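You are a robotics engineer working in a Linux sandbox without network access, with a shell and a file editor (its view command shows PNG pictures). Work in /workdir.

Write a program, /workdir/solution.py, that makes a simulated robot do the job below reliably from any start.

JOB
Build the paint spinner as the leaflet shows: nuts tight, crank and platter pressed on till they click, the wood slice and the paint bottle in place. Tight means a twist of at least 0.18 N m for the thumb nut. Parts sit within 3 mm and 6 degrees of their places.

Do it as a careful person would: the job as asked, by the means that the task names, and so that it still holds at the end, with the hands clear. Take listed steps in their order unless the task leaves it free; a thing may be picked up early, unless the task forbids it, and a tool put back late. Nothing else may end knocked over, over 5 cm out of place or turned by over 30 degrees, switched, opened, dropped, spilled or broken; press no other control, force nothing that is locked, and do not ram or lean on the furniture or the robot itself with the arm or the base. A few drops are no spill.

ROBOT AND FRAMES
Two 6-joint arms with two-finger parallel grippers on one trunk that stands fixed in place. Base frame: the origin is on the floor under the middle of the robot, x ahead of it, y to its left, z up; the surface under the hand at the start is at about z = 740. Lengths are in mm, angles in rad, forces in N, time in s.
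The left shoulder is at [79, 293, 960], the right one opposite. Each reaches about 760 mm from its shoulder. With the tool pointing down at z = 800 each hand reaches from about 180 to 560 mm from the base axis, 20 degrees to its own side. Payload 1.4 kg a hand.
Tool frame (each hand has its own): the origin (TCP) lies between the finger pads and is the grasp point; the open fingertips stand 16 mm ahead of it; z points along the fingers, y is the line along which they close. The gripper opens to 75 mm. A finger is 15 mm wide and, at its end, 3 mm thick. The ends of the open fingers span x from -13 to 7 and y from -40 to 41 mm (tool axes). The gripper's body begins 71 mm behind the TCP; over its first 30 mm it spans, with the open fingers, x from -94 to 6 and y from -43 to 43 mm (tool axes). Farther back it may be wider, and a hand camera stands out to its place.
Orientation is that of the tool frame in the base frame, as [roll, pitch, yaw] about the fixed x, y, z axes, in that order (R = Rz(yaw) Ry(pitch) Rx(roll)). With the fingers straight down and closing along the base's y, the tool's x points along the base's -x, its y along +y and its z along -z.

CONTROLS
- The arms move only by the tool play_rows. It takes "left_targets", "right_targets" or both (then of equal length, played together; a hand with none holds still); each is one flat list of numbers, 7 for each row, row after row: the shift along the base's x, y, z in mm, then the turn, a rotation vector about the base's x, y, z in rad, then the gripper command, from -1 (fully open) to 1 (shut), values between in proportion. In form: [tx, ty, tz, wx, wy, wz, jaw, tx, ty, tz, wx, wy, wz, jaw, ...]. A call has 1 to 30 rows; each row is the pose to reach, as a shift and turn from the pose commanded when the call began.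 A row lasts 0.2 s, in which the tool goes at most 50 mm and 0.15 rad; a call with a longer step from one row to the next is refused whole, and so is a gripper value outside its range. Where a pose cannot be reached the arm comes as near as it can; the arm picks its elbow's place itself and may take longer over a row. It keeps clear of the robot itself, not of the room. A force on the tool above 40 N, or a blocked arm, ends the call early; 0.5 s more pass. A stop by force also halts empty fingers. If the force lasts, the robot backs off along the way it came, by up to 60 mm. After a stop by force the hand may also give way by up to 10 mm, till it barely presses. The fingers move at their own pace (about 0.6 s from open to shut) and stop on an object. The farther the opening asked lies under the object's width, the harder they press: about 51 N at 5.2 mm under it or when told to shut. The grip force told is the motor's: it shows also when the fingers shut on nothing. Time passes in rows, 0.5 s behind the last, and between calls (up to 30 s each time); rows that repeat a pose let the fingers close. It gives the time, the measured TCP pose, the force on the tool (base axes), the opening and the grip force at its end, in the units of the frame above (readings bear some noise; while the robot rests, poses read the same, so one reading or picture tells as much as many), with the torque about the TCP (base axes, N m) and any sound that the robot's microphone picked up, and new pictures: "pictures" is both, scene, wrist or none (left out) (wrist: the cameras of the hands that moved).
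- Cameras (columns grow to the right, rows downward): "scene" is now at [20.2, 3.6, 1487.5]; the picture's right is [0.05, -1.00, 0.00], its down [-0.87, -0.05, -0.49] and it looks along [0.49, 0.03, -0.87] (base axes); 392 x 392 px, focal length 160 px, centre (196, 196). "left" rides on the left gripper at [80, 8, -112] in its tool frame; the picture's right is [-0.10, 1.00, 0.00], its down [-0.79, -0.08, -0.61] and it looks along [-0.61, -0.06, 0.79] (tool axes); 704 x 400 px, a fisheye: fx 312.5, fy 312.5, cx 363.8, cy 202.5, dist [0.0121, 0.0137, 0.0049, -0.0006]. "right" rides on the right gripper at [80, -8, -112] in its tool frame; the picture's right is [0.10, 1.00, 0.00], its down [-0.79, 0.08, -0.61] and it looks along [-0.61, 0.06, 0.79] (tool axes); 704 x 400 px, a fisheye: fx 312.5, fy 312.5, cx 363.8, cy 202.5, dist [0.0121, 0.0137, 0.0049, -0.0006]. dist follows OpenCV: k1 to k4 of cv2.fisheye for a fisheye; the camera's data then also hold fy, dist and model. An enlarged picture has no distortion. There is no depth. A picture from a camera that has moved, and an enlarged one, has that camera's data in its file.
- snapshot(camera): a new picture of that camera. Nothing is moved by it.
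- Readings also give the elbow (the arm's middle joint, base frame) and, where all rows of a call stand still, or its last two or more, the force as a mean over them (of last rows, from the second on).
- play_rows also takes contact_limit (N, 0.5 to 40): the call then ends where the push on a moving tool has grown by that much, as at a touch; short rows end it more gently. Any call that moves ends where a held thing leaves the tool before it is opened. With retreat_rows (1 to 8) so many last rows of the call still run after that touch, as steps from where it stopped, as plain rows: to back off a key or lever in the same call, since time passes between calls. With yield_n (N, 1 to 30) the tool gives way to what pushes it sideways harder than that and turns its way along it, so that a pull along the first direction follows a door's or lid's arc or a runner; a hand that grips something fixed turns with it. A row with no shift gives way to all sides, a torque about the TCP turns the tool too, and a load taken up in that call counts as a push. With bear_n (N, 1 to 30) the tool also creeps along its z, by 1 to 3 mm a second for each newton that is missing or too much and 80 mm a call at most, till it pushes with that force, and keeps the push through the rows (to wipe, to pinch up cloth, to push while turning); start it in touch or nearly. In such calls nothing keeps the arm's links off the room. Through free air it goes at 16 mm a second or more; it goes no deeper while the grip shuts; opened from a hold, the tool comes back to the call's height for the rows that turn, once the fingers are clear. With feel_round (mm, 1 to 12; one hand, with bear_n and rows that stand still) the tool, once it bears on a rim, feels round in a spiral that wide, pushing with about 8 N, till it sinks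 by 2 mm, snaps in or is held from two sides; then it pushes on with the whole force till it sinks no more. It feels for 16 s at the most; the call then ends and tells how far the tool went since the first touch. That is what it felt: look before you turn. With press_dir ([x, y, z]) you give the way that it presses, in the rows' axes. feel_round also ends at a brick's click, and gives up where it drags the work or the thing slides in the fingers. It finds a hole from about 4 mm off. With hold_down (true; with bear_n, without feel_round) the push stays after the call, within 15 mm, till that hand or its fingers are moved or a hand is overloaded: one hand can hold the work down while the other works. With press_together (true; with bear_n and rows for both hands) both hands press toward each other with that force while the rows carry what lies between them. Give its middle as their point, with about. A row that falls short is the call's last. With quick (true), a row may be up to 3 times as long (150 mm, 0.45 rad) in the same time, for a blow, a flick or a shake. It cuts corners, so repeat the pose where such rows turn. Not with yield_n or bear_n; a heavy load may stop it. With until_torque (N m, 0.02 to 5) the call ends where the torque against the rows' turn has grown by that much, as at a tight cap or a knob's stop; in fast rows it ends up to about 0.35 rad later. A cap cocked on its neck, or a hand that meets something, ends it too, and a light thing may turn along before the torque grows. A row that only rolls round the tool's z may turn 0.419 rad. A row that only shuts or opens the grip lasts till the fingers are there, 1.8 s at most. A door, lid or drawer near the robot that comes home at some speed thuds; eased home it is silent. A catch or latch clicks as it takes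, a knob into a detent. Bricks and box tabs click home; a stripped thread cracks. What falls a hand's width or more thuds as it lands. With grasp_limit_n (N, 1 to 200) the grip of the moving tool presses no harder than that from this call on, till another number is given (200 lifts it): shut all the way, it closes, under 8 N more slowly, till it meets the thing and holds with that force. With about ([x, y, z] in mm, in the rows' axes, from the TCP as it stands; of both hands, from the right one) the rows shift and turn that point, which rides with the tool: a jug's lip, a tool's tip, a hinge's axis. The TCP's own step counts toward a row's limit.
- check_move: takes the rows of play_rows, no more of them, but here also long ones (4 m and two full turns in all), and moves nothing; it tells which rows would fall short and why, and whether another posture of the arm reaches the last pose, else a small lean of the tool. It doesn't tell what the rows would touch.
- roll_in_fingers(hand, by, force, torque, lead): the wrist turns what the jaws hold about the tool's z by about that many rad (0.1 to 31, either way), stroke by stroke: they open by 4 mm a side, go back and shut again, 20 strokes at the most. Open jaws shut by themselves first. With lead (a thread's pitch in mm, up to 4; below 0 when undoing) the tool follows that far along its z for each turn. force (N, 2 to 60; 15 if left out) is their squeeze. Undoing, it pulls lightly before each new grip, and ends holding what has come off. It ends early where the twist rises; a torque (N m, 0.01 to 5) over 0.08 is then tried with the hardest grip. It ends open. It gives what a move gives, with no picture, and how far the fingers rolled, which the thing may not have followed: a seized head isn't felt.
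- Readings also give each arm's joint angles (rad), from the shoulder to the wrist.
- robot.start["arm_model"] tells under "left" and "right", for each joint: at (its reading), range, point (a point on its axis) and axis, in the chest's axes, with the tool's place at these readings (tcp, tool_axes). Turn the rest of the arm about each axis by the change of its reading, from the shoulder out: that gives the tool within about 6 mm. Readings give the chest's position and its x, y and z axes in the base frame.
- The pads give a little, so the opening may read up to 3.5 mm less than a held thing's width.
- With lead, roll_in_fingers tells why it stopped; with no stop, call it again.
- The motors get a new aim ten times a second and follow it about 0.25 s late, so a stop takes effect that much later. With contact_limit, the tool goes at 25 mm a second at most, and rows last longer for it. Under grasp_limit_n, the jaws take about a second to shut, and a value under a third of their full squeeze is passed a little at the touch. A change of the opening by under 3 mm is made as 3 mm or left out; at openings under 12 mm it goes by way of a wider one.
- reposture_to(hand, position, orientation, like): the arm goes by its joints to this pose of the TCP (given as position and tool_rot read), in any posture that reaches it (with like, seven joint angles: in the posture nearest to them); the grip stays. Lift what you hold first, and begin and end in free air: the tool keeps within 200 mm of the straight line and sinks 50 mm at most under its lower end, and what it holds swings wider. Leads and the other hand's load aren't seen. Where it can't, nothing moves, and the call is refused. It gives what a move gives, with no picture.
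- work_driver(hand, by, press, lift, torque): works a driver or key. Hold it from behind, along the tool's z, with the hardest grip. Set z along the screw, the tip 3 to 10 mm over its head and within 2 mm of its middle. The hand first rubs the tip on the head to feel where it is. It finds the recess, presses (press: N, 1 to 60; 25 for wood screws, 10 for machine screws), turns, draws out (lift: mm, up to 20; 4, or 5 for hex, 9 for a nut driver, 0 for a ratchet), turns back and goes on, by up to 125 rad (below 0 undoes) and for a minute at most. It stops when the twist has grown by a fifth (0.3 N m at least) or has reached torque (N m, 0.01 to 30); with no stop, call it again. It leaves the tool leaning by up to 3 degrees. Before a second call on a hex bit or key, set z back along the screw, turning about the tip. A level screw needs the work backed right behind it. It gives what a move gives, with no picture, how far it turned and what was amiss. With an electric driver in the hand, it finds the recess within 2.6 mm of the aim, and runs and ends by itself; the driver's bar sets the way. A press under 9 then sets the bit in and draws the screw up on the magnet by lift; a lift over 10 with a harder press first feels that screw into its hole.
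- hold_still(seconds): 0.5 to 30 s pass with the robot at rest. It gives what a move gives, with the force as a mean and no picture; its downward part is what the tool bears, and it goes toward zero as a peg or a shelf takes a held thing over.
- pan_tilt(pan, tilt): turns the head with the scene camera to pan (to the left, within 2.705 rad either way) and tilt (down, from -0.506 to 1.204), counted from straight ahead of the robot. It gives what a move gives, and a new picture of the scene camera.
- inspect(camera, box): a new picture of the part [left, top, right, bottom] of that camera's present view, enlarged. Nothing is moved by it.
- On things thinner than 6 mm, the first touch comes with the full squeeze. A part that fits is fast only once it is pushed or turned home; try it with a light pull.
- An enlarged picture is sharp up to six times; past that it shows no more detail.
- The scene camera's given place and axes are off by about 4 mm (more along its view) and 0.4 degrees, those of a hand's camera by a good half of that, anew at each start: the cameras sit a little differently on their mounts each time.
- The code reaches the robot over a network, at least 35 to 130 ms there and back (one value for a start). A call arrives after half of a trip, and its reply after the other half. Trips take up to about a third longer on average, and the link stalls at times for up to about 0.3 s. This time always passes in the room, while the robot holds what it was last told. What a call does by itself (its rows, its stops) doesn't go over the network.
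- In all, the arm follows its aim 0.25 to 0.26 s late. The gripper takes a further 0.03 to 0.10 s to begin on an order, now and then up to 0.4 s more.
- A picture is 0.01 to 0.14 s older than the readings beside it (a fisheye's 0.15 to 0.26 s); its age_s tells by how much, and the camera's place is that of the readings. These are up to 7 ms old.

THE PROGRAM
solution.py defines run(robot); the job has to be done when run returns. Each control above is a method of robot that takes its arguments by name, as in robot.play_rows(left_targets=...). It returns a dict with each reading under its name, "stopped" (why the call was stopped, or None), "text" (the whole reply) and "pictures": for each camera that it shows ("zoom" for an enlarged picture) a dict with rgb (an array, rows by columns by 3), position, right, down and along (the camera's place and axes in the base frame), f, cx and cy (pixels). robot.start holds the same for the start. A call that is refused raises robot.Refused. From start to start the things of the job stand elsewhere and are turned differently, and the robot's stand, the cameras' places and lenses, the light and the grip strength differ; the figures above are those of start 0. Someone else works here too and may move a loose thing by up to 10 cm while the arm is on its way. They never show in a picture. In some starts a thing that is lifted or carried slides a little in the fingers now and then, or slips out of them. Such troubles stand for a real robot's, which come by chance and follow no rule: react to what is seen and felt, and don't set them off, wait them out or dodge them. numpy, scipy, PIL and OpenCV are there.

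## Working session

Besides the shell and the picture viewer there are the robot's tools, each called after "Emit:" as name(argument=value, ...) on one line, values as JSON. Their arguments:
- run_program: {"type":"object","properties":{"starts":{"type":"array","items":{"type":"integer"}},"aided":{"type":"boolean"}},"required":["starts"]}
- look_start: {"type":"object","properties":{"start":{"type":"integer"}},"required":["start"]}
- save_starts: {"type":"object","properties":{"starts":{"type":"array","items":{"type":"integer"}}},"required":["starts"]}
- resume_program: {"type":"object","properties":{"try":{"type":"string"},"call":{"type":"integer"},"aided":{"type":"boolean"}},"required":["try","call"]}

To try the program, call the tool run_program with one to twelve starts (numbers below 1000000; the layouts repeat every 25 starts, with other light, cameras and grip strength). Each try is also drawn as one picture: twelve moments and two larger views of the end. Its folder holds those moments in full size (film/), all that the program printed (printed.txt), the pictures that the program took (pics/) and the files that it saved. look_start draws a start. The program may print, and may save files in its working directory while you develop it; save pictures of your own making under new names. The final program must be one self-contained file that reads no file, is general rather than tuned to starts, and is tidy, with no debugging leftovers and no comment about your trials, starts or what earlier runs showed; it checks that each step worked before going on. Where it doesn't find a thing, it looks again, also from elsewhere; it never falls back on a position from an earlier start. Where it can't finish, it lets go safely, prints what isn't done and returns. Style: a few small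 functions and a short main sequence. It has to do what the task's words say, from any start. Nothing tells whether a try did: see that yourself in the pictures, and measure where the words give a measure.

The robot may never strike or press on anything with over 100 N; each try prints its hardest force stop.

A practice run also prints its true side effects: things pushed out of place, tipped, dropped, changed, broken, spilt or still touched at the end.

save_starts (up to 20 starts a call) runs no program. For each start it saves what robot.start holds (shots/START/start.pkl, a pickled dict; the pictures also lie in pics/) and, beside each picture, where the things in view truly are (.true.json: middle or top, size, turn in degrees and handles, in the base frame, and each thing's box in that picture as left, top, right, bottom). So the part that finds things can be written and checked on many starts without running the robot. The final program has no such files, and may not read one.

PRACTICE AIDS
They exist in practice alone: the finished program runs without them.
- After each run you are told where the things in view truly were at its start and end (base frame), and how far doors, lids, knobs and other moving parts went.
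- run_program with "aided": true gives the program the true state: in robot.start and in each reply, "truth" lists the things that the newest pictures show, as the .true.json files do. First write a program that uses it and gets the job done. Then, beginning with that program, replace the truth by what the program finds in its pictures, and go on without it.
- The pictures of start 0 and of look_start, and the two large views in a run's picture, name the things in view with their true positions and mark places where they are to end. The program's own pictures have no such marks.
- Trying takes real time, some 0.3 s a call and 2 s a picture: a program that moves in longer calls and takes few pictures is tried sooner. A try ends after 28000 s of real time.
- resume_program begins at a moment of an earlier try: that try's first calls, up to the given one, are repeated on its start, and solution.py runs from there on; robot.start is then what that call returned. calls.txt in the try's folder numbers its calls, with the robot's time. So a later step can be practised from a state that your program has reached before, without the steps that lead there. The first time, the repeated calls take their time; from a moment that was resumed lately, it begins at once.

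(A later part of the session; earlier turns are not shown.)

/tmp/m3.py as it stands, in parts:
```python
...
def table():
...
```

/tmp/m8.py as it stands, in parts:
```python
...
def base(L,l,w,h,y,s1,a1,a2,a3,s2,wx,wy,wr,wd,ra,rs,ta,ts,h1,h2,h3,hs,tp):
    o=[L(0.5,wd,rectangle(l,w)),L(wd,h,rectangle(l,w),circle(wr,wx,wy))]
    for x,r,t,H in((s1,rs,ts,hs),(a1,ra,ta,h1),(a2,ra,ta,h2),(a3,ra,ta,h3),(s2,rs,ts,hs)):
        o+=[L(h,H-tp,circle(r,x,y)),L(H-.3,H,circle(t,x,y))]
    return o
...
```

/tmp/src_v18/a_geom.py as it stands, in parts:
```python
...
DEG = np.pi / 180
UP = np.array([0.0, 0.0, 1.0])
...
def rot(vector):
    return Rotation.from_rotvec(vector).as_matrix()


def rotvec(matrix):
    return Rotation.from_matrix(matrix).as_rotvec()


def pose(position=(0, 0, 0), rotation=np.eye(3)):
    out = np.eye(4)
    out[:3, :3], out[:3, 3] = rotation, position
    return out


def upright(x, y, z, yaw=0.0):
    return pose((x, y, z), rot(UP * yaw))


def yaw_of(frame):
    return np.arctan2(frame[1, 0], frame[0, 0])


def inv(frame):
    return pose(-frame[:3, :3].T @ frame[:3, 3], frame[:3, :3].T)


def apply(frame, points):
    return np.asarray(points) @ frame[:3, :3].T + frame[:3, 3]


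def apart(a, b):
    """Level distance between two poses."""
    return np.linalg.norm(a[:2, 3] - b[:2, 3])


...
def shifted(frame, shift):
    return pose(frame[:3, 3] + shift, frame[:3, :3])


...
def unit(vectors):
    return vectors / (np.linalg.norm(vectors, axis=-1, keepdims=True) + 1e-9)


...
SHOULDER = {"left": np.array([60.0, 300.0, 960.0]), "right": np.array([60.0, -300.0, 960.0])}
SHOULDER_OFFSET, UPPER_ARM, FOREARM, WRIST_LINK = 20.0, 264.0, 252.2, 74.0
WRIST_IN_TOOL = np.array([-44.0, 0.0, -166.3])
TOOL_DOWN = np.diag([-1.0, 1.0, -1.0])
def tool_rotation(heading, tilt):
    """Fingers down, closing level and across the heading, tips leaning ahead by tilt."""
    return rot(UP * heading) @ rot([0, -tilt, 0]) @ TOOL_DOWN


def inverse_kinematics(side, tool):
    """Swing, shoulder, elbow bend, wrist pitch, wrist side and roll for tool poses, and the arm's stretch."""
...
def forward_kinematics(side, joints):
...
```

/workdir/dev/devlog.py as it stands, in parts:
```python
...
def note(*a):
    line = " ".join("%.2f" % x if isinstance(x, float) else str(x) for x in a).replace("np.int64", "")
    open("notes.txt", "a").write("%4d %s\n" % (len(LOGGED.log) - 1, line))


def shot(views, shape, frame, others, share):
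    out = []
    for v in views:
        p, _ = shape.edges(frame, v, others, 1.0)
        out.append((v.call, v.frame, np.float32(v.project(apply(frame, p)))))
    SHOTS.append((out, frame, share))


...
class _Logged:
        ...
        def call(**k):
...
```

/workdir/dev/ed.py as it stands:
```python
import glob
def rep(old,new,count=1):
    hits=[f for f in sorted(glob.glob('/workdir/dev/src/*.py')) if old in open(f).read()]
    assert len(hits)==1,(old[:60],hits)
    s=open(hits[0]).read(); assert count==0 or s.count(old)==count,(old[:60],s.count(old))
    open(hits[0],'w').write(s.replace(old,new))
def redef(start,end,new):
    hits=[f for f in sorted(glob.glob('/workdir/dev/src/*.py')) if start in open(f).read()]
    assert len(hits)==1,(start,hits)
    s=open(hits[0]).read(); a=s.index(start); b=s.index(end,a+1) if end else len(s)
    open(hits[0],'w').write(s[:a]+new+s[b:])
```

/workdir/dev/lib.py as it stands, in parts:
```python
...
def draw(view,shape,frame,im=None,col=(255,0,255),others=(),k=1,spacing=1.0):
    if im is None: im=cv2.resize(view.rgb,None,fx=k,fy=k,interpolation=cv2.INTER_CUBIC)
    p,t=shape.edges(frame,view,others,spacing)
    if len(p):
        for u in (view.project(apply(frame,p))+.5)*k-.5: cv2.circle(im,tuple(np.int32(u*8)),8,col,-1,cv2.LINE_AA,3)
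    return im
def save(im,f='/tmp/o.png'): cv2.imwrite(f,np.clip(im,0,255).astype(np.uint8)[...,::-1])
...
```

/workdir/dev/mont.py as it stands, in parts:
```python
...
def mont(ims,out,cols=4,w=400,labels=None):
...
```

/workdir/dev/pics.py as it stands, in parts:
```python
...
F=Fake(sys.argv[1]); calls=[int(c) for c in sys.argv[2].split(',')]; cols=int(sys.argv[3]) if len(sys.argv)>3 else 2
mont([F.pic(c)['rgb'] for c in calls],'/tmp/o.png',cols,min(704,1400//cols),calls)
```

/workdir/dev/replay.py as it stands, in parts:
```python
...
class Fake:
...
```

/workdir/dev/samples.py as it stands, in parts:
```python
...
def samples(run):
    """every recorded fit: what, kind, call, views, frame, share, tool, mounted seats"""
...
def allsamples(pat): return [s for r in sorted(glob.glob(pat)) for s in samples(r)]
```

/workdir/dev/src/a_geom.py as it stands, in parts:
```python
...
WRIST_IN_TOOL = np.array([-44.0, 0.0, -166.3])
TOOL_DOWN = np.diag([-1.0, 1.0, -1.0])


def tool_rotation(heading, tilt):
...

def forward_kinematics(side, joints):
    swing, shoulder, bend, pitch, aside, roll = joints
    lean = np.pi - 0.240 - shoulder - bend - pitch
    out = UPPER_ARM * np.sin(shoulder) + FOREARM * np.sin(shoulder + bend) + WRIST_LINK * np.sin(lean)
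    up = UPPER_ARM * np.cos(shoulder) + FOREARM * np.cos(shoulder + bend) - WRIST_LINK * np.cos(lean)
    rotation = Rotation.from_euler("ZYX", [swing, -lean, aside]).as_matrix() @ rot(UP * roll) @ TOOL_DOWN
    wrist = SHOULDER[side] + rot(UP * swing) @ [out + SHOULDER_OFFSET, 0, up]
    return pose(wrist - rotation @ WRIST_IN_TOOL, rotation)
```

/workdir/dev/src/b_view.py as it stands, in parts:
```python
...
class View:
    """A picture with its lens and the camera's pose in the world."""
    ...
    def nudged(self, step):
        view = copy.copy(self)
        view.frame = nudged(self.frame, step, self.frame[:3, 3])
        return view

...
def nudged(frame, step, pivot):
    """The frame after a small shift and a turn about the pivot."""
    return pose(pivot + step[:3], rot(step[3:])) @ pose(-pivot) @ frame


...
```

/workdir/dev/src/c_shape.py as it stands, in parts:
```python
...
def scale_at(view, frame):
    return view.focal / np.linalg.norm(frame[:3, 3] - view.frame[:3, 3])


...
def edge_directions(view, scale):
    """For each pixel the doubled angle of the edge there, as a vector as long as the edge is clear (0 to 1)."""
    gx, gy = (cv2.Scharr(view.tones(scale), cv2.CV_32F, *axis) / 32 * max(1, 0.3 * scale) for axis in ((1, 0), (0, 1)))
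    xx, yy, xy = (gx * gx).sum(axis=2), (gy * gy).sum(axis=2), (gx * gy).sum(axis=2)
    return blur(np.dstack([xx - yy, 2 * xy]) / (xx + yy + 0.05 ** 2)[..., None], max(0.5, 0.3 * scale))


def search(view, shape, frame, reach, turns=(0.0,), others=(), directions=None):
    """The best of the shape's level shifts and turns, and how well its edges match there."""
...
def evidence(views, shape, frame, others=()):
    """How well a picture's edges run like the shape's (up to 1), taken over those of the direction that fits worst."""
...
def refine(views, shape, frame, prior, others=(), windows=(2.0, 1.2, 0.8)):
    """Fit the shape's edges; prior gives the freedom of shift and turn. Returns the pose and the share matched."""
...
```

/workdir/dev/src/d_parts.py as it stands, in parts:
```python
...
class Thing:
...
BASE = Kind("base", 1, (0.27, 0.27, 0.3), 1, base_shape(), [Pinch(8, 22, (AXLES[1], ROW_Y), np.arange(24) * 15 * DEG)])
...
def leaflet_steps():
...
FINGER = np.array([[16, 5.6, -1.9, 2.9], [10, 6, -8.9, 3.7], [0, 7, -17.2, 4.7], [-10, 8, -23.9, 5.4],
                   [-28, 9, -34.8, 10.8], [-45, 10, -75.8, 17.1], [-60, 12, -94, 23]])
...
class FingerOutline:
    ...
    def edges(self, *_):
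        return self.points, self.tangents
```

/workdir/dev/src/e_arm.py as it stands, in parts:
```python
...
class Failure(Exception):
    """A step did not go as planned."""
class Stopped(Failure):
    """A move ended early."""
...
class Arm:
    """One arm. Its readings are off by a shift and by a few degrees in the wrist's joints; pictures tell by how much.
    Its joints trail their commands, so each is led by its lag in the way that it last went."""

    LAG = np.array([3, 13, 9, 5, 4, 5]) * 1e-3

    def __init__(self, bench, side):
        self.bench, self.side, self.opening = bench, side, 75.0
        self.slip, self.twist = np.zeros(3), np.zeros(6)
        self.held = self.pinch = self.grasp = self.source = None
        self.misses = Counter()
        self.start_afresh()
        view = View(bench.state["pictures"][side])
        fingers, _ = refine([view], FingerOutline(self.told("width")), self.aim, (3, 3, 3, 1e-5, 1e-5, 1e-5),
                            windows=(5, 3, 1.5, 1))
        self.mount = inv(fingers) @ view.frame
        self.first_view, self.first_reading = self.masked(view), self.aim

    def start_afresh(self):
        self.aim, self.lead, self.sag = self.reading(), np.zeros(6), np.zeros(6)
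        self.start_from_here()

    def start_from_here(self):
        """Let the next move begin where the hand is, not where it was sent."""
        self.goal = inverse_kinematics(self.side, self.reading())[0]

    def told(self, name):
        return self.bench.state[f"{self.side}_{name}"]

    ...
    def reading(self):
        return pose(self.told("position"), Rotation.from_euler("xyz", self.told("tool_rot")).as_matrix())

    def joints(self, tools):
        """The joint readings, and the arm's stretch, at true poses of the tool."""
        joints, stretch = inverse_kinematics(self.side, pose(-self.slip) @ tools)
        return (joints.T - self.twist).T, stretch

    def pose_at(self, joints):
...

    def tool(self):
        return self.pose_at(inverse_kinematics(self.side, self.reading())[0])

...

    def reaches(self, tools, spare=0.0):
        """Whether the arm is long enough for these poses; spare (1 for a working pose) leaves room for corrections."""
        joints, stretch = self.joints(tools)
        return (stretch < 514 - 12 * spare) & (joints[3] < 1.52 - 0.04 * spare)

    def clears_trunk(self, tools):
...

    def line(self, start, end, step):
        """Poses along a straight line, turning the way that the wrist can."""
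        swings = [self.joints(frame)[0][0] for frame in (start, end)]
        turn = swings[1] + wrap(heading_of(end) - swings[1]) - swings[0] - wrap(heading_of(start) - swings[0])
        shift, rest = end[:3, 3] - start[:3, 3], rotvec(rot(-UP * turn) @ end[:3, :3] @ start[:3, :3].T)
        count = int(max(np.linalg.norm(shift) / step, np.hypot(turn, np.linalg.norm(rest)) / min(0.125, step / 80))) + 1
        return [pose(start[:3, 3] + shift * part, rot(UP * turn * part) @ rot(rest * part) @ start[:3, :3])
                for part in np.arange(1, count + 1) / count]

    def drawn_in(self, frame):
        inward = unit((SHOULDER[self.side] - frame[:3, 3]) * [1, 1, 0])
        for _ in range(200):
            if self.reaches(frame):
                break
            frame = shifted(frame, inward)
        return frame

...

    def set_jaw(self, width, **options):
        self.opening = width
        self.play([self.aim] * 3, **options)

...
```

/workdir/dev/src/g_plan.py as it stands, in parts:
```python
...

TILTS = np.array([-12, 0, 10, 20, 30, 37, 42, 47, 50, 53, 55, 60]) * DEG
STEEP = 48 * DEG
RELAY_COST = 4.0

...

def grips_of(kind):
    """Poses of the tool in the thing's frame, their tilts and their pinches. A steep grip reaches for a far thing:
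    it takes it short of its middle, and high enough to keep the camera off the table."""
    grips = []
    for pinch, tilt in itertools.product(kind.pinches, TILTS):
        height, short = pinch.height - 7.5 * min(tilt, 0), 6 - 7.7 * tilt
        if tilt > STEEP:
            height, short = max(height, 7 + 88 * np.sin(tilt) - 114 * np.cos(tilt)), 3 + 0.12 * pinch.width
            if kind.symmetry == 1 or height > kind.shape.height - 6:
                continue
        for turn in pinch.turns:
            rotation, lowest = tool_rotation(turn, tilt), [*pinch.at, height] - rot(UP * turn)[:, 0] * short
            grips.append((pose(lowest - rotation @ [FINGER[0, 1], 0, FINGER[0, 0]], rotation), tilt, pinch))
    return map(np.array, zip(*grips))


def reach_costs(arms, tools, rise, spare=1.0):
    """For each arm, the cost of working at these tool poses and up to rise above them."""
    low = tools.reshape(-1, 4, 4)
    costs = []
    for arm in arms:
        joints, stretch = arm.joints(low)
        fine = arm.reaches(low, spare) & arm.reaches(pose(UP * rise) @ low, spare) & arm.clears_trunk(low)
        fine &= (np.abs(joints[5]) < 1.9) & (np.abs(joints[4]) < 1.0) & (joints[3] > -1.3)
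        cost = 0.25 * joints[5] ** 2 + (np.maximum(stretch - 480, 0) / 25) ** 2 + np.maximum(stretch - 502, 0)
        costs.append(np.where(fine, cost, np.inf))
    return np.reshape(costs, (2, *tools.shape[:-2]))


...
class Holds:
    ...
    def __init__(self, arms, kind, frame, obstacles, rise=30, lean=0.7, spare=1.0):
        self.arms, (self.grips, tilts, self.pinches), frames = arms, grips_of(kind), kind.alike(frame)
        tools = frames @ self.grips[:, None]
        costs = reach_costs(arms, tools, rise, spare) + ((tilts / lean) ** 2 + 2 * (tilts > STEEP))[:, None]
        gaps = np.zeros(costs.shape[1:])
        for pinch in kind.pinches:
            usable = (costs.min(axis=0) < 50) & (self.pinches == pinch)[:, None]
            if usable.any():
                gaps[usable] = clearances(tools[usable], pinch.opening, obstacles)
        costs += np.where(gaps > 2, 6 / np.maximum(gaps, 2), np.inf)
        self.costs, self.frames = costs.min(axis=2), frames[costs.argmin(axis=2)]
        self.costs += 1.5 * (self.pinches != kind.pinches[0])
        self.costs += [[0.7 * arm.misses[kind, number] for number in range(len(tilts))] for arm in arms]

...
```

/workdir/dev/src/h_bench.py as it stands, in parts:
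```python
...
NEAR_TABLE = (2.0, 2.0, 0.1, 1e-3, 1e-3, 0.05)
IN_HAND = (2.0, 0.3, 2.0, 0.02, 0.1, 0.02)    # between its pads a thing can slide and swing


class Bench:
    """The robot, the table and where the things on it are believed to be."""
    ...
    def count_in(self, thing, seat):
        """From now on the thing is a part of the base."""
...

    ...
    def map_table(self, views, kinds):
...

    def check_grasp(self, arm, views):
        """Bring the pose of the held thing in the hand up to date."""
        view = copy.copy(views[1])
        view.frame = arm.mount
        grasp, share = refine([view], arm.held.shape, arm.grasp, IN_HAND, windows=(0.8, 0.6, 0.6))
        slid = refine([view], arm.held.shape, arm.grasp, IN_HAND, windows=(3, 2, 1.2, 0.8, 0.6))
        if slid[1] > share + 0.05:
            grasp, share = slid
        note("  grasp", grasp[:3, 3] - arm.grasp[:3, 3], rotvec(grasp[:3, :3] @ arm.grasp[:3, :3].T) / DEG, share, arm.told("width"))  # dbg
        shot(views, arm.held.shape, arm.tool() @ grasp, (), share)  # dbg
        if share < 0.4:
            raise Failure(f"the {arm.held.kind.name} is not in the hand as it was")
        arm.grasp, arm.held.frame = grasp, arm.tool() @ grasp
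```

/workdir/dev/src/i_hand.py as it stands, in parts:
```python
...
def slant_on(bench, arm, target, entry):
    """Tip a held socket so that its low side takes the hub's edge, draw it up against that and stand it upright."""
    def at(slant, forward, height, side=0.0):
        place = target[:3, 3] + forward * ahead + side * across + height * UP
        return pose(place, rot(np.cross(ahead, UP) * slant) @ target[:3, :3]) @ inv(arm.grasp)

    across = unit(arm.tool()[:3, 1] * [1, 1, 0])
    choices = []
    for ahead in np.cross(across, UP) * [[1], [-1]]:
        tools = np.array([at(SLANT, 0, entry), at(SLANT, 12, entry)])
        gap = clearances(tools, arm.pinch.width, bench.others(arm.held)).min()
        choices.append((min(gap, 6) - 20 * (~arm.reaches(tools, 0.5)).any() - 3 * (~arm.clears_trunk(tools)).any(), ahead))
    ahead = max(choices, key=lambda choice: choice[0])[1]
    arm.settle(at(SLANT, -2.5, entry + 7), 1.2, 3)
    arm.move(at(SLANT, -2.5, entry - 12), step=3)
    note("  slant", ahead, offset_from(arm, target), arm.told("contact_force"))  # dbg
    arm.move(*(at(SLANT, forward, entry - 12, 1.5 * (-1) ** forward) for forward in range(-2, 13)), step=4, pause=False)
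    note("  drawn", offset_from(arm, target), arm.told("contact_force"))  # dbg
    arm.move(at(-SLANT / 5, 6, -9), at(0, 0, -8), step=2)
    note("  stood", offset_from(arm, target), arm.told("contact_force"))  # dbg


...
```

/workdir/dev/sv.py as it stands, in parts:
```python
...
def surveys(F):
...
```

```bash
cd /workdir; cp -r dev/src /tmp/src_020; python3 - <<'E'
exec(open('dev/ed.py').read())
redef('def forward_kinematics','\0' if False else None,'''def forward_kinematics(side, joints):
    swing, shoulder, bend, pitch, aside, roll = joints
    lean = np.pi - 0.240 - shoulder - bend - pitch
    out = SHOULDER_OFFSET + UPPER_ARM * np.sin(shoulder) + FOREARM * np.sin(shoulder + bend) + WRIST_LINK * np.sin(lean)
    up = UPPER_ARM * np.cos(shoulder) + FOREARM * np.cos(shoulder + bend) - WRIST_LINK * np.cos(lean)
    wrist = SHOULDER[side] + np.transpose([out * np.cos(swing), out * np.sin(swing), up])
    turn = Rotation.from_euler("ZYX", np.transpose([swing, -lean, aside])).as_matrix() @ rot(np.multiply.outer(roll, UP))
    tool = np.eye(4) + np.zeros((*np.shape(swing), 4, 4))
    tool[..., :3, :3], tool[..., :3, 3] = turn @ TOOL_DOWN, wrist - turn @ TOOL_DOWN @ WRIST_IN_TOOL
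    return tool


def trunk_gap(side, tool):
    """How far the gripper's body and its camera stay from the plate that carries the arms, and from the shoulder."""
    body, camera = (tool[..., :3, :] @ [*point, 1] for point in ((-44, 0, -60), (80, 0, -112)))
    gaps = [np.linalg.norm(np.maximum(np.abs(point) - PLATE_CORNER, 0), axis=-1) for point in (body, camera)]
    return np.min([gaps[0] - 88, gaps[1] - 33, np.linalg.norm((camera - SHOULDER[side])[..., :2], axis=-1) - 105], axis=0)
''')
rep('''TOOL_DOWN = np.diag([-1.0, 1.0, -1.0])
''','''TOOL_DOWN = np.diag([-1.0, 1.0, -1.0])
PLATE_CORNER = np.array([160.0, 440.0, 880.0])
''')
rep('''    Its joints trail their commands, so each is led by its lag in the way that it last went."""''','''    Its joints trail their commands, so each is led by its lag in the way that it last went, and by its sag."""''')
rep('''        self.slip, self.twist = np.zeros(3), np.zeros(6)
''','''        self.slip, self.twist, self.sag = np.zeros(3), np.zeros(6), np.zeros(6)
''')
redef('    def start_afresh(self):','    def told(self','''    def start_afresh(self):
        self.aim, self.lead = self.reading(), np.zeros(6)
        self.start_from_here()

    def start_from_here(self):
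        """Let the next move begin where the hand is, not where it was sent."""
        self.goal = self.joints_now()

''')
rep('''    def joints(self, tools):''','''    def joints_now(self):
        return inverse_kinematics(self.side, self.reading())[0]

    def joints(self, tools):''')
rep('''        return self.pose_at(inverse_kinematics(self.side, self.reading())[0])''','''        return self.pose_at(self.joints_now())''')
redef('    def reaches(self','    def line(self','''    def limits(self, tools, spare):
        """Whether these poses are near enough for the arm, and whether they are far enough from the trunk.
        Spare (1 for a working pose) leaves room for corrections."""
        joints, stretch = self.joints(tools)
        return ((stretch < 511 - 12 * spare) & (joints[3] < 1.5 - 0.05 * spare),
                trunk_gap(self.side, forward_kinematics(self.side, joints)) > 1 + 6 * spare)

    def reaches(self, tools, spare):
        return np.logical_and(*self.limits(tools, spare))

    def within_reach(self, frame, spare):
        inward = unit((SHOULDER[self.side] - frame[:3, 3]) * [1, 1, 0])
        for _ in range(200):
            near, far = self.limits(frame, spare)
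            if near and far:
                break
            frame = shifted(frame, (1, 0, 0) if near else inward)
        return frame

''')
redef('    def drawn_in(self','    def set_jaw','''    def command(self):
        """The pose to send for the goal."""
        joints = self.goal + self.lead * self.LAG + self.sag
        joints[2:4] = max(joints[2], 0.24), min(joints[3], 1.53)
        return forward_kinematics(self.side, joints)

    def play(self, aims, **options):
        """Play commanded poses, one a row, or more where a row would be too long."""
        rows = []
        for last, aim in zip([self.aim] + aims, aims):
            move = inv(last) @ aim
            fits = np.linalg.norm(move[:3, 3]) < 49 and np.linalg.norm(rotvec(move[:3, :3])) < 0.147
            rows += [aim] if fits else self.line(last, aim, 45)
        jaw = float(np.clip(1 - self.opening / 37.5, -1, 1))
        for part in np.array_split(rows, (len(rows) + 20) // 21):
            targets = [[*(aim[:3, 3] - self.aim[:3, 3]), *rotvec(aim[:3, :3] @ self.aim[:3, :3].T), jaw] for aim in part]
            reply = self.bench.call("play_rows", **{f"{self.side}_targets": np.ravel(targets).tolist()}, **options)
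            self.aim = part[-1]
            if reply["stopped"]:
                self.start_afresh()
                raise Stopped(reply["stopped"])
            if "out of reach" in reply["text"]:
                self.start_from_here()
                self.aim = self.command()
                raise Failure(f"the {self.side} arm fell short")

    def move(self, *targets, step=35, pause=True, **options):
        """Go through true poses of the tool."""
        aims = []
        for target in targets:
            for frame in self.line(self.pose_at(self.goal), target, step):
                last, self.goal = self.goal, self.joints(self.within_reach(frame, 0.5 * (step > 20)))[0]
                self.lead = np.clip(self.lead + (self.goal - last) / 2e-3, -1, 1)
                aims.append(self.command())
            aims += aims[-1:] * pause
        self.play(aims, **options)

    def settle(self, target, level=1.2, height=2.0):
        """Go to a pose in free air, again and again till the hand is that near it."""
        gain, most = (0.8, 0.06) if self.held and self.held.kind is BASE else (0.2, 0.008)
        for _ in range(4):
            self.move(target, step=6)
            goal, tool = self.pose_at(self.goal), self.tool()
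            miss, turn = (goal - tool)[:3, 3], rotvec(goal[:3, :3] @ tool[:3, :3].T)
            note("  settle", miss, turn / DEG, self.sag * 1e3)  # dbg
            if np.linalg.norm(miss[:2]) < level and abs(miss[2]) < height and np.linalg.norm(turn) < 1.2 * DEG:
                break
            self.sag = np.clip(self.sag + gain * (self.goal - self.joints_now()), -most, most)
            self.start_from_here()

''')
rep('''        choices.append((min(gap, 6) - 20 * (~arm.reaches(tools, 0.5)).any() - 3 * (~arm.clears_trunk(tools)).any(), ahead))''','''        choices.append((min(gap, 6) - 20 * (~arm.reaches(tools, 0.2)).any(), ahead))''')
rep('''arm.reaches(low, spare) & arm.reaches(pose(UP * rise) @ low, spare) & arm.clears_trunk(low)''','''arm.reaches(low, spare) & arm.reaches(pose(UP * rise) @ low, spare)''')
rep('''(np.maximum(stretch - 480, 0) / 25) ** 2 + np.maximum(stretch - 502, 0)''','''(np.maximum(stretch - 485 + 40 * spare, 0) / 28) ** 2 + np.maximum(stretch - 502, 0)''')
rep('''TILTS = np.array([-12, 0, 10, 20, 30, 37, 42, 47, 50, 53, 55, 60]) * DEG
STEEP = 48 * DEG
''','''TILTS = np.array([-32, -22, -12, 0, 10, 20, 30, 37, 42, 47, 50, 53, 55, 57, 59, 61]) * DEG
''')
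redef('def grips_of(kind):','def reach_costs','''def grips_of(kind):
    """Poses of the tool in the thing's frame, their tilts and their pinches. A steep grip reaches for a far thing,
    and takes it high enough to keep the camera off the table."""
    grips = []
    for pinch, tilt in itertools.product(kind.pinches, TILTS):
        height, short = pinch.height - 7.5 * min(tilt, 0), max(6 - 7.7 * tilt, 0)
        needed = 88 * np.sin(tilt) - 114 * np.cos(tilt) - 2
        if needed > max(height, min(height + 12, kind.shape.height - 6)):
            continue
        for turn in pinch.turns:
            rotation, lowest = tool_rotation(turn, tilt), [*pinch.at, max(height, needed)] - rot(UP * turn)[:, 0] * short
            grips.append((pose(lowest - rotation @ [FINGER[0, 1], 0, FINGER[0, 0]], rotation), tilt, pinch))
    return map(np.array, zip(*grips))


''')
rep('''((tilts / lean) ** 2 + 2 * (tilts > STEEP))[:, None]''','''((tilts / lean) ** 2 + 8 * np.maximum(tilts - 0.8, 0))[:, None]''')
redef('    def check_grasp(self',None,'''    def check_grasp(self, arm, views):
        """Bring the pose of the held thing in the hand up to date: it may have slid or swung between the pads."""
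        view, shape, grasp = copy.copy(views[1]), arm.held.shape, PADS @ arm.grasp
        view.frame, others = PADS @ arm.mount, [Thing(None, PADS @ inv(arm.tool()) @ self.base.frame, self.base.shape)]
        directions = edge_directions(view, scale_at(view, grasp)) * (view.free > 0)[..., None]
        swings = np.arange(-3, 4) * min(4 * DEG, 2.5 / shape.radius)
        slides = [search(view, shape, upright(0, 0, 0, swing) @ grasp, 14, directions=directions) for swing in swings]
        fits = [refine([view], shape, frame, IN_HAND, others, (1.5, 0.8, 0.6, 0.6))
                for frame in [grasp] + [frame for _, frame in sorted(slides, key=lambda slide: -slide[0])[:3]]]
        grasp, share = max(fits, key=lambda fit: fit[1] + 0.04 * (fit is fits[0]))
        grasp = inv(PADS) @ grasp
        note("  grasp", grasp[:3, 3] - arm.grasp[:3, 3], rotvec(grasp[:3, :3] @ arm.grasp[:3, :3].T) / DEG, share, arm.told("width"))  # dbg
        shot(views, arm.held.shape, arm.tool() @ grasp, (), share)  # dbg
        if share < 0.4:
            raise Failure(f"the {arm.held.kind.name} is not in the hand as it was")
        arm.grasp, arm.held.frame = grasp, arm.tool() @ grasp
''')
rep('''IN_HAND = (2.0, 0.3, 2.0, 0.02, 0.1, 0.02)    # between its pads a thing can slide and swing
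''','''PADS = pose((2, -10, 0), rot([-np.pi / 2, 0, 0]))    # the tool frame in one that has the pads' faces level
IN_HAND = (2.0, 2.0, 0.3, 0.02, 0.02, 0.1)
''')
E
cat > /tmp/tg.py <<'E'
exec(open('dev/samples.py').read())
print(apply(PADS,[[-2,0,10],[0,1,10]]))
rng=np.random.default_rng(int(sys.argv[1])); S=[s for s in allsamples('runs/01[89]*') if s['what']=='grasp']
print(len(S))
class A: pass
res={}
t0=time.time()
for k in rng.permutation(len(S))[:int(sys.argv[2])]:
    s=S[k]; V,T,_=s['make'](); g=inv(T)@s['frame']
    B=Bench.__new__(Bench); B.base=Thing(BASE,upright(0,0,0),BASE.shape)
    for slide in (0,1):
        a=A(); a.mount=inv(T)@V[1].frame; a.held=Thing(s['kind'],None,s['kind'].shape); a.tool=lambda:T; a.told=lambda n:0
        d=T[:3,:3].T@UP*rng.uniform(3,11)*rng.choice([1,1,-1])*slide+rng.normal(0,1,3)*slide; d[1]=0
        sw=rng.normal(0,min(4*DEG,3/s['kind'].shape.radius))*slide
        a.grasp=nudged(g,np.r_[d,0,sw,0],np.array([0,0,8.]))
        out=[]
        globals()['note']=lambda *x: out.append(x)
        try: B.check_grasp(a,V)
        except Failure: pass
        e=(a.grasp-g)[:3,3]; r=np.arccos(min(1,a.grasp[:3,2]@g[:3,2]))/DEG
        bad=np.linalg.norm(e)>1.2 or r>2
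        res.setdefault((s['kind'].name,slide),[]).append(bad)
        if bad: print(s['run'],s['call'],s['kind'].name,slide,'d',d.round(1),round(sw/DEG,1),'err',e.round(1),round(r,1),'share %.2f was %.2f'%(out[0][3],s['share']))
print({k:(sum(v),len(v)) for k,v in sorted(res.items()) if sum(v)},time.time()-t0)
E
OMP_NUM_THREADS=1 python3 /tmp/tg.py 0 150
```

```text
[[ 0.  0.  0.]
 [ 2.  0. -1.]]
576
t17 290 platter 1 d [-2.2  0.  -7.5] -15.6 err [ 1.1 -0.3 -6.2] 3.4 share 0.69 was 0.79
t14 296 crank 1 d [-2.8  0.  -9.3] 0.0 err [-0.8  0.1  1.1] 1.2 share 0.64 was 0.63
100 1014 wood slice 0 d [-0.  0.  0.] 0.0 err [-1.3  0.1  2. ] 0.9 share 0.84 was 0.72
100 1014 wood slice 1 d [2.9 0.  4. ] 1.7 err [-1.4  0.1  2. ] 0.9 share 0.84 was 0.72
100 860 crank 0 d [-0.  0.  0.] -0.0 err [ 1.8 -0.2 -2.6] 1.7 share 0.64 was 0.59
100 860 crank 1 d [-2.   0.  -8.8] -0.7 err [ 1.7 -0.2 -2.4] 1.3 share 0.65 was 0.59
100 756 crank 0 d [ 0.  0. -0.] 0.0 err [ 1.9 -0.3 -2.7] 1.9 share 0.63 was 0.59
100 756 crank 1 d [ 0.4  0.  -4.8] 5.1 err [ 1.7 -0.2 -2.5] 1.3 share 0.63 was 0.59
112 936 crank 0 d [0. 0. 0.] -0.0 err [ 1.5  0.2 -2. ] 1.5 share 0.66 was 0.56
112 936 crank 1 d [ -1.3   0.  -10.8] -3.5 err [ 1.5  0.2 -2. ] 1.3 share 0.66 was 0.56
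103 573 cover 0 d [0. 0. 0.] -0.0 err [ 1.9 -0.1  0.7] 4.5 share 0.74 was 0.55
103 573 cover 1 d [ 0.7  0.  -6.5] 1.7 err [ 1.9 -0.1  0.6] 4.6 share 0.77 was 0.55
115 1048 wood slice 0 d [0. 0. 0.] -0.0 err [-1.4  0.2  2.1] 0.9 share 0.83 was 0.71
115 1048 wood slice 1 d [-5.1  0.  -8.8] -6.9 err [-1.4  0.2  2.2] 0.9 share 0.84 was 0.71
112 1045 crank 0 d [0. 0. 0.] -0.0 err [ 1.3  0.2 -1.9] 0.8 share 0.65 was 0.57
112 1045 crank 1 d [0.5 0.  3.1] -0.2 err [ 1.3  0.2 -2. ] 0.7 share 0.65 was 0.57
112 856 crank 0 d [-0.  0. -0.] 0.0 err [ 1.6  0.1 -2. ] 1.5 share 0.66 was 0.58
112 856 crank 1 d [-1.9  0.  -7.5] 0.9 err [ 1.3  0.1 -1.7] 1.1 share 0.66 was 0.58
112 1168 crank 0 d [ 0.  0. -0.] -0.0 err [ 1.2  0.1 -1.6] 1.0 share 0.67 was 0.55
112 1168 crank 1 d [-0.2  0.   5.8] -4.6 err [ 1.2  0.1 -1.6] 0.9 share 0.67 was 0.55
t14 541 crank 1 d [-2.7  0.  -7.8] 6.5 err [-0.7  0.1  1. ] 1.1 share 0.64 was 0.63
106 1040 wood slice 0 d [ 0.  0. -0.] -0.0 err [-1.2  0.1  1.9] 0.8 share 0.81 was 0.69
106 1040 wood slice 1 d [-5.1  0.  -7.1] 0.0 err [-1.2  0.1  1.9] 0.8 share 0.81 was 0.69
112 914 crank 0 d [0. 0. 0.] -0.0 err [ 1.7  0.2 -2.3] 1.7 share 0.68 was 0.55
112 914 crank 1 d [2.  0.  4.2] 1.8 err [ 1.7  0.2 -2.3] 1.9 share 0.68 was 0.55
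103 583 cover 0 d [0. 0. 0.] 0.0 err [ 1.7 -0.2  1.2] 4.3 share 0.74 was 0.57
103 583 cover 1 d [2.4 0.  9.6] 0.8 err [ 1.7 -0.2  1.2] 4.4 share 0.76 was 0.57
100 1023 wood slice 0 d [-0.  0.  0.] 0.0 err [-1.2  0.1  1.7] 0.8 share 0.80 was 0.70
100 1023 wood slice 1 d [-3.8  0.  -8.4] 1.2 err [-1.2  0.2  1.9] 0.7 share 0.79 was 0.70
112 1194 crank 0 d [-0.  0.  0.] 0.0 err [ 1.   0.1 -1.4] 0.9 share 0.67 was 0.55
112 1194 crank 1 d [-2.3  0.  -3. ] -5.3 err [ 1.1  0.1 -1.6] 1.1 share 0.67 was 0.55
115 1052 wood slice 0 d [-0.  0. -0.] 0.0 err [-1.4  0.1  2.1] 0.9 share 0.83 was 0.73
115 1052 wood slice 1 d [2.  0.  5.1] -1.5 err [-1.4  0.1  2.1] 0.9 share 0.84 was 0.73
112 1198 crank 0 d [-0.  0.  0.] -0.0 err [ 1.4  0.1 -1.9] 1.4 share 0.69 was 0.58
112 1198 crank 1 d [-1.6  0.  -8.5] 2.7 err [ 1.1  0.  -1.6] 1.0 share 0.68 was 0.58
t14 555 crank 1 d [ 0.7  0.  -3.4] -8.5 err [-0.8  0.1  1.1] 1.3 share 0.64 was 0.62
112 1172 crank 0 d [0. 0. 0.] -0.0 err [ 1.3  0.  -1.6] 1.6 share 0.69 was 0.55
112 1172 crank 1 d [1.2 0.  6.4] 1.2 err [ 1.3  0.  -1.6] 1.6 share 0.68 was 0.55
100 1042 wood slice 0 d [0. 0. 0.] 0.0 err [-1.3  0.1  2. ] 0.8 share 0.84 was 0.72
100 1042 wood slice 1 d [-3.4  0.  -7.2] -4.8 err [-1.4  0.1  2. ] 0.9 share 0.84 was 0.72
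100 761 crank 0 d [ 0.  0. -0.] 0.0 err [ 1.7 -0.2 -2.4] 1.5 share 0.63 was 0.58
100 761 crank 1 d [ 0.   0.  -2.6] -3.9 err [ 1.8 -0.3 -2.6] 1.8 share 0.63 was 0.58
103 578 cover 0 d [-0.  0. -0.] -0.0 err [ 1.8 -0.2  1. ] 4.4 share 0.74 was 0.56
103 578 cover 1 d [-1.   0.  -5.3] 2.0 err [ 1.8 -0.2  1. ] 4.6 share 0.74 was 0.56
112 852 crank 0 d [-0.  0.  0.] 0.0 err [ 1.5  0.2 -2.1] 1.2 share 0.69 was 0.58
112 852 crank 1 d [ 0.2  0.  -4.2] 0.3 err [ 1.5  0.2 -2. ] 1.3 share 0.69 was 0.58
110 906 crank 0 d [-0.  0.  0.] 0.0 err [ 1.1 -0.  -1.3] 1.0 share 0.69 was 0.54
110 906 crank 1 d [-1.9  0.  -5.3] -4.9 err [ 1.1 -0.  -1.3] 1.0 share 0.70 was 0.54
103 183 washer 0 d [ 0.  0. -0.] 0.0 err [-10.7  -0.    1.2] 12.7 share 0.75 was 0.77
103 183 washer 1 d [-3.1  0.  -4.1] 8.6 err [-4.6  0.  -5.7] 19.5 share 0.75 was 0.77
115 1106 paint bottle 0 d [0. 0. 0.] 0.0 err [-0.9  0.1  2.2] 1.5 share 0.77 was 0.63
115 1106 paint bottle 1 d [-4.8  0.  -7.2] -11.7 err [-0.9  0.1  2.2] 1.5 share 0.77 was 0.63
112 1146 crank 0 d [0. 0. 0.] 0.0 err [ 1.2  0.1 -1.6] 1.1 share 0.67 was 0.55
112 1146 crank 1 d [-2.8  0.  -8.8] -12.5 err [ 1.2  0.1 -1.6] 1.1 share 0.67 was 0.55
100 1074 wood slice 0 d [-0.  0.  0.] 0.0 err [-1.4  0.1  2.1] 0.9 share 0.83 was 0.72
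100 1074 wood slice 1 d [-3.6  0.  -3. ] -4.7 err [-1.5  0.1  2.2] 0.9 share 0.83 was 0.72
110 444 cover 1 d [-0.2  0.  -1.9] -0.1 err [-0.1  0.2 -1.2] 2.1 share 0.48 was 0.50
100 1061 wood slice 0 d [0. 0. 0.] -0.0 err [-1.4  0.1  2. ] 0.9 share 0.85 was 0.74
100 1061 wood slice 1 d [-3.9  0.  -7.7] 3.4 err [-1.4  0.2  2.1] 0.9 share 0.85 was 0.74
112 1159 crank 0 d [-0.  0. -0.] 0.0 err [ 1.3  0.1 -1.9] 1.3 share 0.67 was 0.57
112 1159 crank 1 d [0.4 0.  9.2] -7.7 err [ 1.2  0.1 -1.7] 0.9 share 0.68 was 0.57
100 1084 wood slice 0 d [-0.  0.  0.] -0.0 err [-1.3  0.1  1.9] 0.8 share 0.81 was 0.72
100 1084 wood slice 1 d [-6.6  0.  -8.4] -4.6 err [-1.3  0.1  1.9] 0.8 share 0.81 was 0.72
112 969 crank 0 d [0. 0. 0.] -0.0 err [ 1.5  0.2 -1.8] 1.8 share 0.67 was 0.54
112 969 crank 1 d [-0.1  0.  -8.9] 5.0 err [ 1.6  0.2 -1.9] 2.0 share 0.67 was 0.54
112 789 crank 0 d [-0.  0.  0.] -0.0 err [ 1.8 -0.1 -1.7] 2.5 share 0.67 was 0.54
112 789 crank 1 d [-0.9  0.  -5.9] -8.7 err [ 1.9 -0.1 -1.8] 2.7 share 0.67 was 0.54
{('cover', 0): (np.int64(3), 12), ('cover', 1): (np.int64(4), 12), ('crank', 0): (np.int64(17), 36), ('crank', 1): (np.int64(20), 36), ('paint bottle', 0): (np.int64(1), 2), ('paint bottle', 1): (np.int64(1), 2), ('platter', 1): (np.int64(1), 31), ('washer', 0): (np.int64(1), 19), ('washer', 1): (np.int64(1), 19), ('wood slice', 0): (np.int64(9), 9), ('wood slice', 1): (np.int64(9), 9)} 113.34587502479553
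```

```bash
cd /workdir; cat > /tmp/tg2.py <<'E'
exec(open('dev/samples.py').read())
S=[s for s in allsamples('runs/01[89]*') if s['what']=='grasp']
class A: pass
ims=[];lab=[]
for w in sys.argv[1:]:
    s=[s for s in S if f"{s['run']}:{s['call']}"==w][0]
    V,T,_=s['make'](); g=inv(T)@s['frame']
    B=Bench.__new__(Bench); B.base=Thing(BASE,upright(0,0,0),BASE.shape)
    a=A(); a.mount=inv(T)@V[1].frame; a.held=Thing(s['kind'],None,s['kind'].shape); a.tool=lambda:T; a.told=lambda n:0; a.grasp=g
    globals()['note']=print
    _r=refine
    def refine(*x,**k):
        o=_r(*x,**k); print('  fit',(inv(PADS)@o[0]-g)[:3,3],round(o[1],2),round(evidence(x[0],x[1],o[0]),2),len(x[1].edges(o[0],x[0][0],(),1.0)[0])); return o
    try: B.check_grasp(a,V)
    except Failure: pass
    refine=_r
    im=draw(V[1],a.held.shape,s['frame'],k=1.3); im=draw(V[1],a.held.shape,T@a.grasp,im,(0,255,0),k=1.3); ims.append(im); lab.append(w)
mont(ims,'/tmp/o.png',2,660,lab)
E
python3 /tmp/tg2.py 103:183 110:444
```

```text
  fit [ 1.18  0.19 -1.87] 0.7 0.18 138
  fit [-10.72  -0.02   1.23] 0.75 0.1 86
  fit [-10.24  -0.11  -0.58] 0.69 0.04 158
  fit [-13.03  -0.1    3.3 ] 0.65 0.09 155
  grasp [-10.72  -0.02   1.23] [ 0.32 12.65 -0.43] 0.745152024852474 0
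  fit [-0.03  0.02 -0.11] 0.5 0.2 799
  fit [-0.05  0.17 -1.03] 0.49 0.25 793
  fit [-0.05  0.11 -0.71] 0.49 0.24 797
  fit [-0.08  0.22 -1.39] 0.49 0.27 788
  grasp [-0.03  0.02 -0.11] [-0.2  -0.11 -0.02] 0.49548783256201395 0
```

View /tmp/o.png

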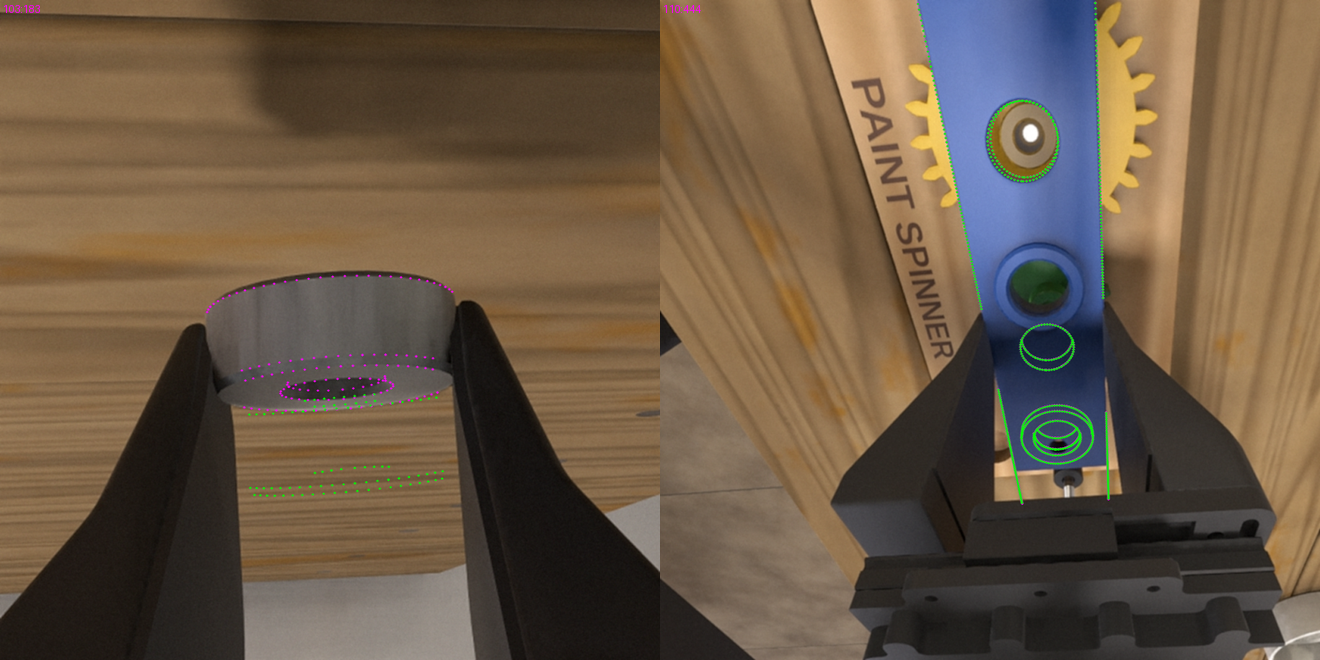

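```bash
cd /workdir; python3 - <<'E'
exec(open('dev/ed.py').read())
rep('''        grasp, share = max(fits, key=lambda fit: fit[1] + 0.04 * (fit is fits[0]))
        grasp = inv(PADS) @ grasp
''','''        scores = [share + 0.5 * evidence([view], shape, frame, others) - 0.01 * apart(frame, grasp) for frame, share in fits]
        grasp, share = fits[np.argmax(scores - 0.03 * (np.arange(len(fits)) > 0))]
        grasp = inv(PADS) @ grasp
''')
E
python3 - <<'E'
s=open('/tmp/tg.py').read()
s=s.replace("    for slide in (0,1):","    ref=None\n    for slide in (0,1,1):").replace("        e=(a.grasp-g)[:3,3]","        if not slide and out[0][3]>s['share']+.04 and np.linalg.norm((a.grasp-g)[:3,3])<4: g=a.grasp; s['share']=out[0][3]\n        e=(a.grasp-g)[:3,3]")
open('/tmp/tg.py','w').write(s)
E
(OMP_NUM_THREADS=1 python3 /tmp/tg.py 1 110 > /tmp/a1.txt &  OMP_NUM_THREADS=1 python3 /tmp/tg.py 0 110 > /tmp/a0.txt; wait); cat /tmp/a0.txt /tmp/a1.txt | cut -c1-250
```

```text
[[ 0.  0.  0.]
 [ 2.  0. -1.]]
576
103 1079 splash guard 1 d [-1.2  0.  -4.8] 1.0 err [-1.3 -0.2  0.5] 1.2 share 0.47 was 0.58
t14 597 crank 1 d [2.3 0.  2.5] -0.4 err [-0.8  0.1  1.1] 1.4 share 0.64 was 0.63
110 439 cover 1 d [ 0.7  0.  -8.9] -1.9 err [ 0.   0.3 -1.3] 2.5 share 0.51 was 0.51
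t14 555 crank 1 d [2.  0.  4.8] -5.1 err [-0.8  0.1  1. ] 1.3 share 0.64 was 0.62
103 183 washer 0 d [-0.  0.  0.] 0.0 err [ 1.2  0.2 -1.9] 0.1 share 0.70 was 0.77
103 183 washer 1 d [4.1 0.  4.5] -4.5 err [ 1.6  0.3 -2.5] 0.1 share 0.70 was 0.77
{('cover', 1): (np.int64(1), 18), ('crank', 1): (np.int64(2), 54), ('splash guard', 1): (np.int64(1), 8), ('washer', 0): (np.int64(1), 14), ('washer', 1): (np.int64(1), 28)} 245.80787539482117
[[ 0.  0.  0.]
 [ 2.  0. -1.]]
576
110 439 cover 1 d [ -1.2   0.  -10. ] -1.1 err [ 0.   0.4 -1.3] 2.7 share 0.51 was 0.51
rt8 133 small gear 1 d [-8.   0.  -5.8] 1.5 err [-0.2 -0.2  1.2] 1.0 share 0.66 was 0.60
t14 541 crank 1 d [1.4 0.  8.4] 2.1 err [-0.7  0.1  1. ] 1.1 share 0.64 was 0.63
100 856 crank 1 d [-2.6  0.  -9.3] -2.4 err [-0.7  0.1  1. ] 1.1 share 0.65 was 0.63
110 448 cover 1 d [-1.3  0.   5.4] -0.5 err [-0.   0.1 -1.2] 1.7 share 0.50 was 0.51
110 448 cover 1 d [ 0.9  0.  -6.8] -0.2 err [-0.3  0.3 -1. ] 2.2 share 0.50 was 0.51
103 1040 splash guard 1 d [4.6 0.  9.4] -0.1 err [-0.9 -0.1 -1.2] 0.3 share 0.47 was 0.57
103 1040 splash guard 1 d [2.1 0.  3.2] -1.3 err [-1.2 -0.3  0.6] 1.2 share 0.45 was 0.57
{('cover', 1): (np.int64(3), 20), ('crank', 1): (np.int64(2), 56), ('small gear', 1): (np.int64(1), 14), ('splash guard', 1): (np.int64(2), 8)} 245.3361177444458
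```

```bash
cd /workdir; awk '$1>=826 && $1<=866' runs/020_start126/notes.txt | cut -c1-140; head -4 runs/020_start126/notes.txt; cat dev/sv.py
```

```text
 827   fix 827 ((318), 328) [ 9.3 -9.2 -3.5] [ 1.4  1.8 -2.6]
 828   grasp [0.  0.  0.1] [-0.   0.1  0.3] 0.66 2.70
 828   see base [-0.   0.9  0.3] -0.00 ev0.66 0.63
 828  hover [ 1.5 -2.8 17.7] [ 0.6 -0.7  0. ]
 829   settle [ 4.2 -0.9  1.6] [ 0.6 -0.4  0.1] [0.4 1.2 3. ] [ 0.2 -0.1 -0.1]
 830   settle [ 1.  -0.9  0.2] [ 0.1 -0.1 -0.3] [1.2 1.  3.3] [ 0.3 -0.2 -0.1]
 831   settle [ 0.1 -1.2 -0. ] [ 0.   0.  -0.1] [1.4 0.8 3.3] [ 0.3 -0.2 -0.2]
 833   fix 833 ((304), 313) [ 8.6 -8.5 -3.9] [ 1.5  1.8 -2.5]
 834   grasp [-0.   0.   0.1] [0.  0.  0.1] 0.66 2.50
 834   see base [-0.1 -0.   0.1] -0.02 ev0.62 0.63
 834  hover [ 0.3 -1.9  6.4] [ 0.2 -0.   0.1]
 835   settle [-1.8 -1.5 -2.6] [-0.2  0.4 -0.1] [1.4 0.8 3.3] [ 0.3 -0.2 -0.2]
 836   settle [3.  2.8 2.6] [ 0.5 -0.7  0.1] [1.  0.5 2.8] [ 0.3 -0.1 -0.2]
 837   settle [-1.   0.2  0.2] [-0.   0.2 -0.3] [1.6 1.1 3.3] [ 0.4 -0.2 -0.2]
 839   fix 839 ((307), 316) [ 8.8 -8.8 -3.9] [ 1.5  1.8 -2.4]
 840   grasp [ 0.1 -0.1 -0.1] [ 0.   0.1 -0.1] 0.66 2.50
 840   see base [ 0.  0. -0.] 0.02 ev0.61 0.63
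 840  hover [-0.5  1.2  6.9] [0.1 0.2 0.3]
 841   sink [-0.2 -0.7  1.5] [-1.1, 0.2, 1.9]
 842   peck [ 1.3  1.2 12. ] [-1.0, -0.4, -1.2]
 843   sink [ 0.2 -0.3  1.4] [-1.2, 0.5, 2.3]
 847   fix 847 ((305), 318) [ 9.4 -9.5 -3.9] [ 1.4  1.8 -2.6]
 848   see base [ 0.  -0.  -0.1] 0.01 ev0.62 0.62
 848  SEATED splash guard [0.7 0.4 3.2] 1.84 1.02 0.62
 848 SETBACK the splash guard does not sit well
 848 RETRY 2
 862 SETBACK the base is not to be seen
 862 RETRY 3
  13 start error left [-17.4  -1.5   1. ] [-4.4 -0.5  2.2]
  13 start error right [ 6.6 -8.6 -0.7] [ 0.8  2.4 -2.9]
  13 scene error 2 3.75 [0.3 0.2]
  13 CARRY cover left 0.00 False [365.   68.4] [380. 480.] 9.60
exec(open('dev/lib.py').read())
def surveys(F):
    R=[]
    for i,e in enumerate(F.log):
        if e[0]=='pan_tilt': R.append([])
        if e[0]=='inspect' and e[1]['camera']=='scene': R[-1].append(i)
    return R
def bench_at(run,k):
    F=Fake(run); R=surveys(F); C=pickle.load(open(run+'/ckpt.pkl','rb')); c=[c for c in C if c['call']<R[k][0]]
    B=Bench.__new__(Bench); B.scene_error=C[0]['scene_error']; B.mounted=[]; B.base=Thing(BASE,np.eye(4),BASE.shape); B.things=[]
    steps=B.steps=leaflet_steps()
    if c:
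        c=c[-1]; n=c['done']+(k==-1 and 'is built' in open(run+'/printed.txt').read())
        for s,y,r in zip(steps[:n],c['yaws'],c['rises']): s.yaw,s.rise=y,r; B.count_in(None,s); s.tried=True
    return B,[View(F.pic(i)) for i in R[k]]
```

```bash
cd /workdir; cat > /tmp/s126.py <<'E'
exec(open('dev/sv.py').read())
F=Fake('runs/020_start126'); R=surveys(F); print([r[0] for r in R])
B=Bench.__new__(Bench); B.scene_error=np.r_[0,0,3.75,.3*DEG,.2*DEG,0]; B.mounted=[]; B.base=Thing(BASE,np.eye(4),BASE.shape); B.things=[]; B.steps=leaflet_steps()
for s in B.steps[:12]: s.rise=0; B.count_in(None,s); s.tried=True
B.steps[12].tried=True
V=[View(F.pic(i)) for i in R[-1]]
_s=search
def search(*a,**k):
    o=_s(*a,**k); print('search',a[2][:2,3],yaw_of(a[2])/DEG,'->',round(o[0],2),o[1][:2,3],yaw_of(o[1])/DEG); return o
try: B.map_table(V,())
except Failure as e: print(e)
save(B.table.rgb[100:600,400:1100][::-1,::-1])
E
python3 /tmp/s126.py; grep survey runs/020_start126/notes.txt | head
```

```text
  85 survey 18 [436.1  41.6] -90.15Traceback (most recent call last):
  File "/tmp/s126.py", line 2, in <module>
    F=Fake('runs/020_start126'); R=surveys(F); print([r[0] for r in R])
                                                      ~^^^
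IndexError: list index out of range
```

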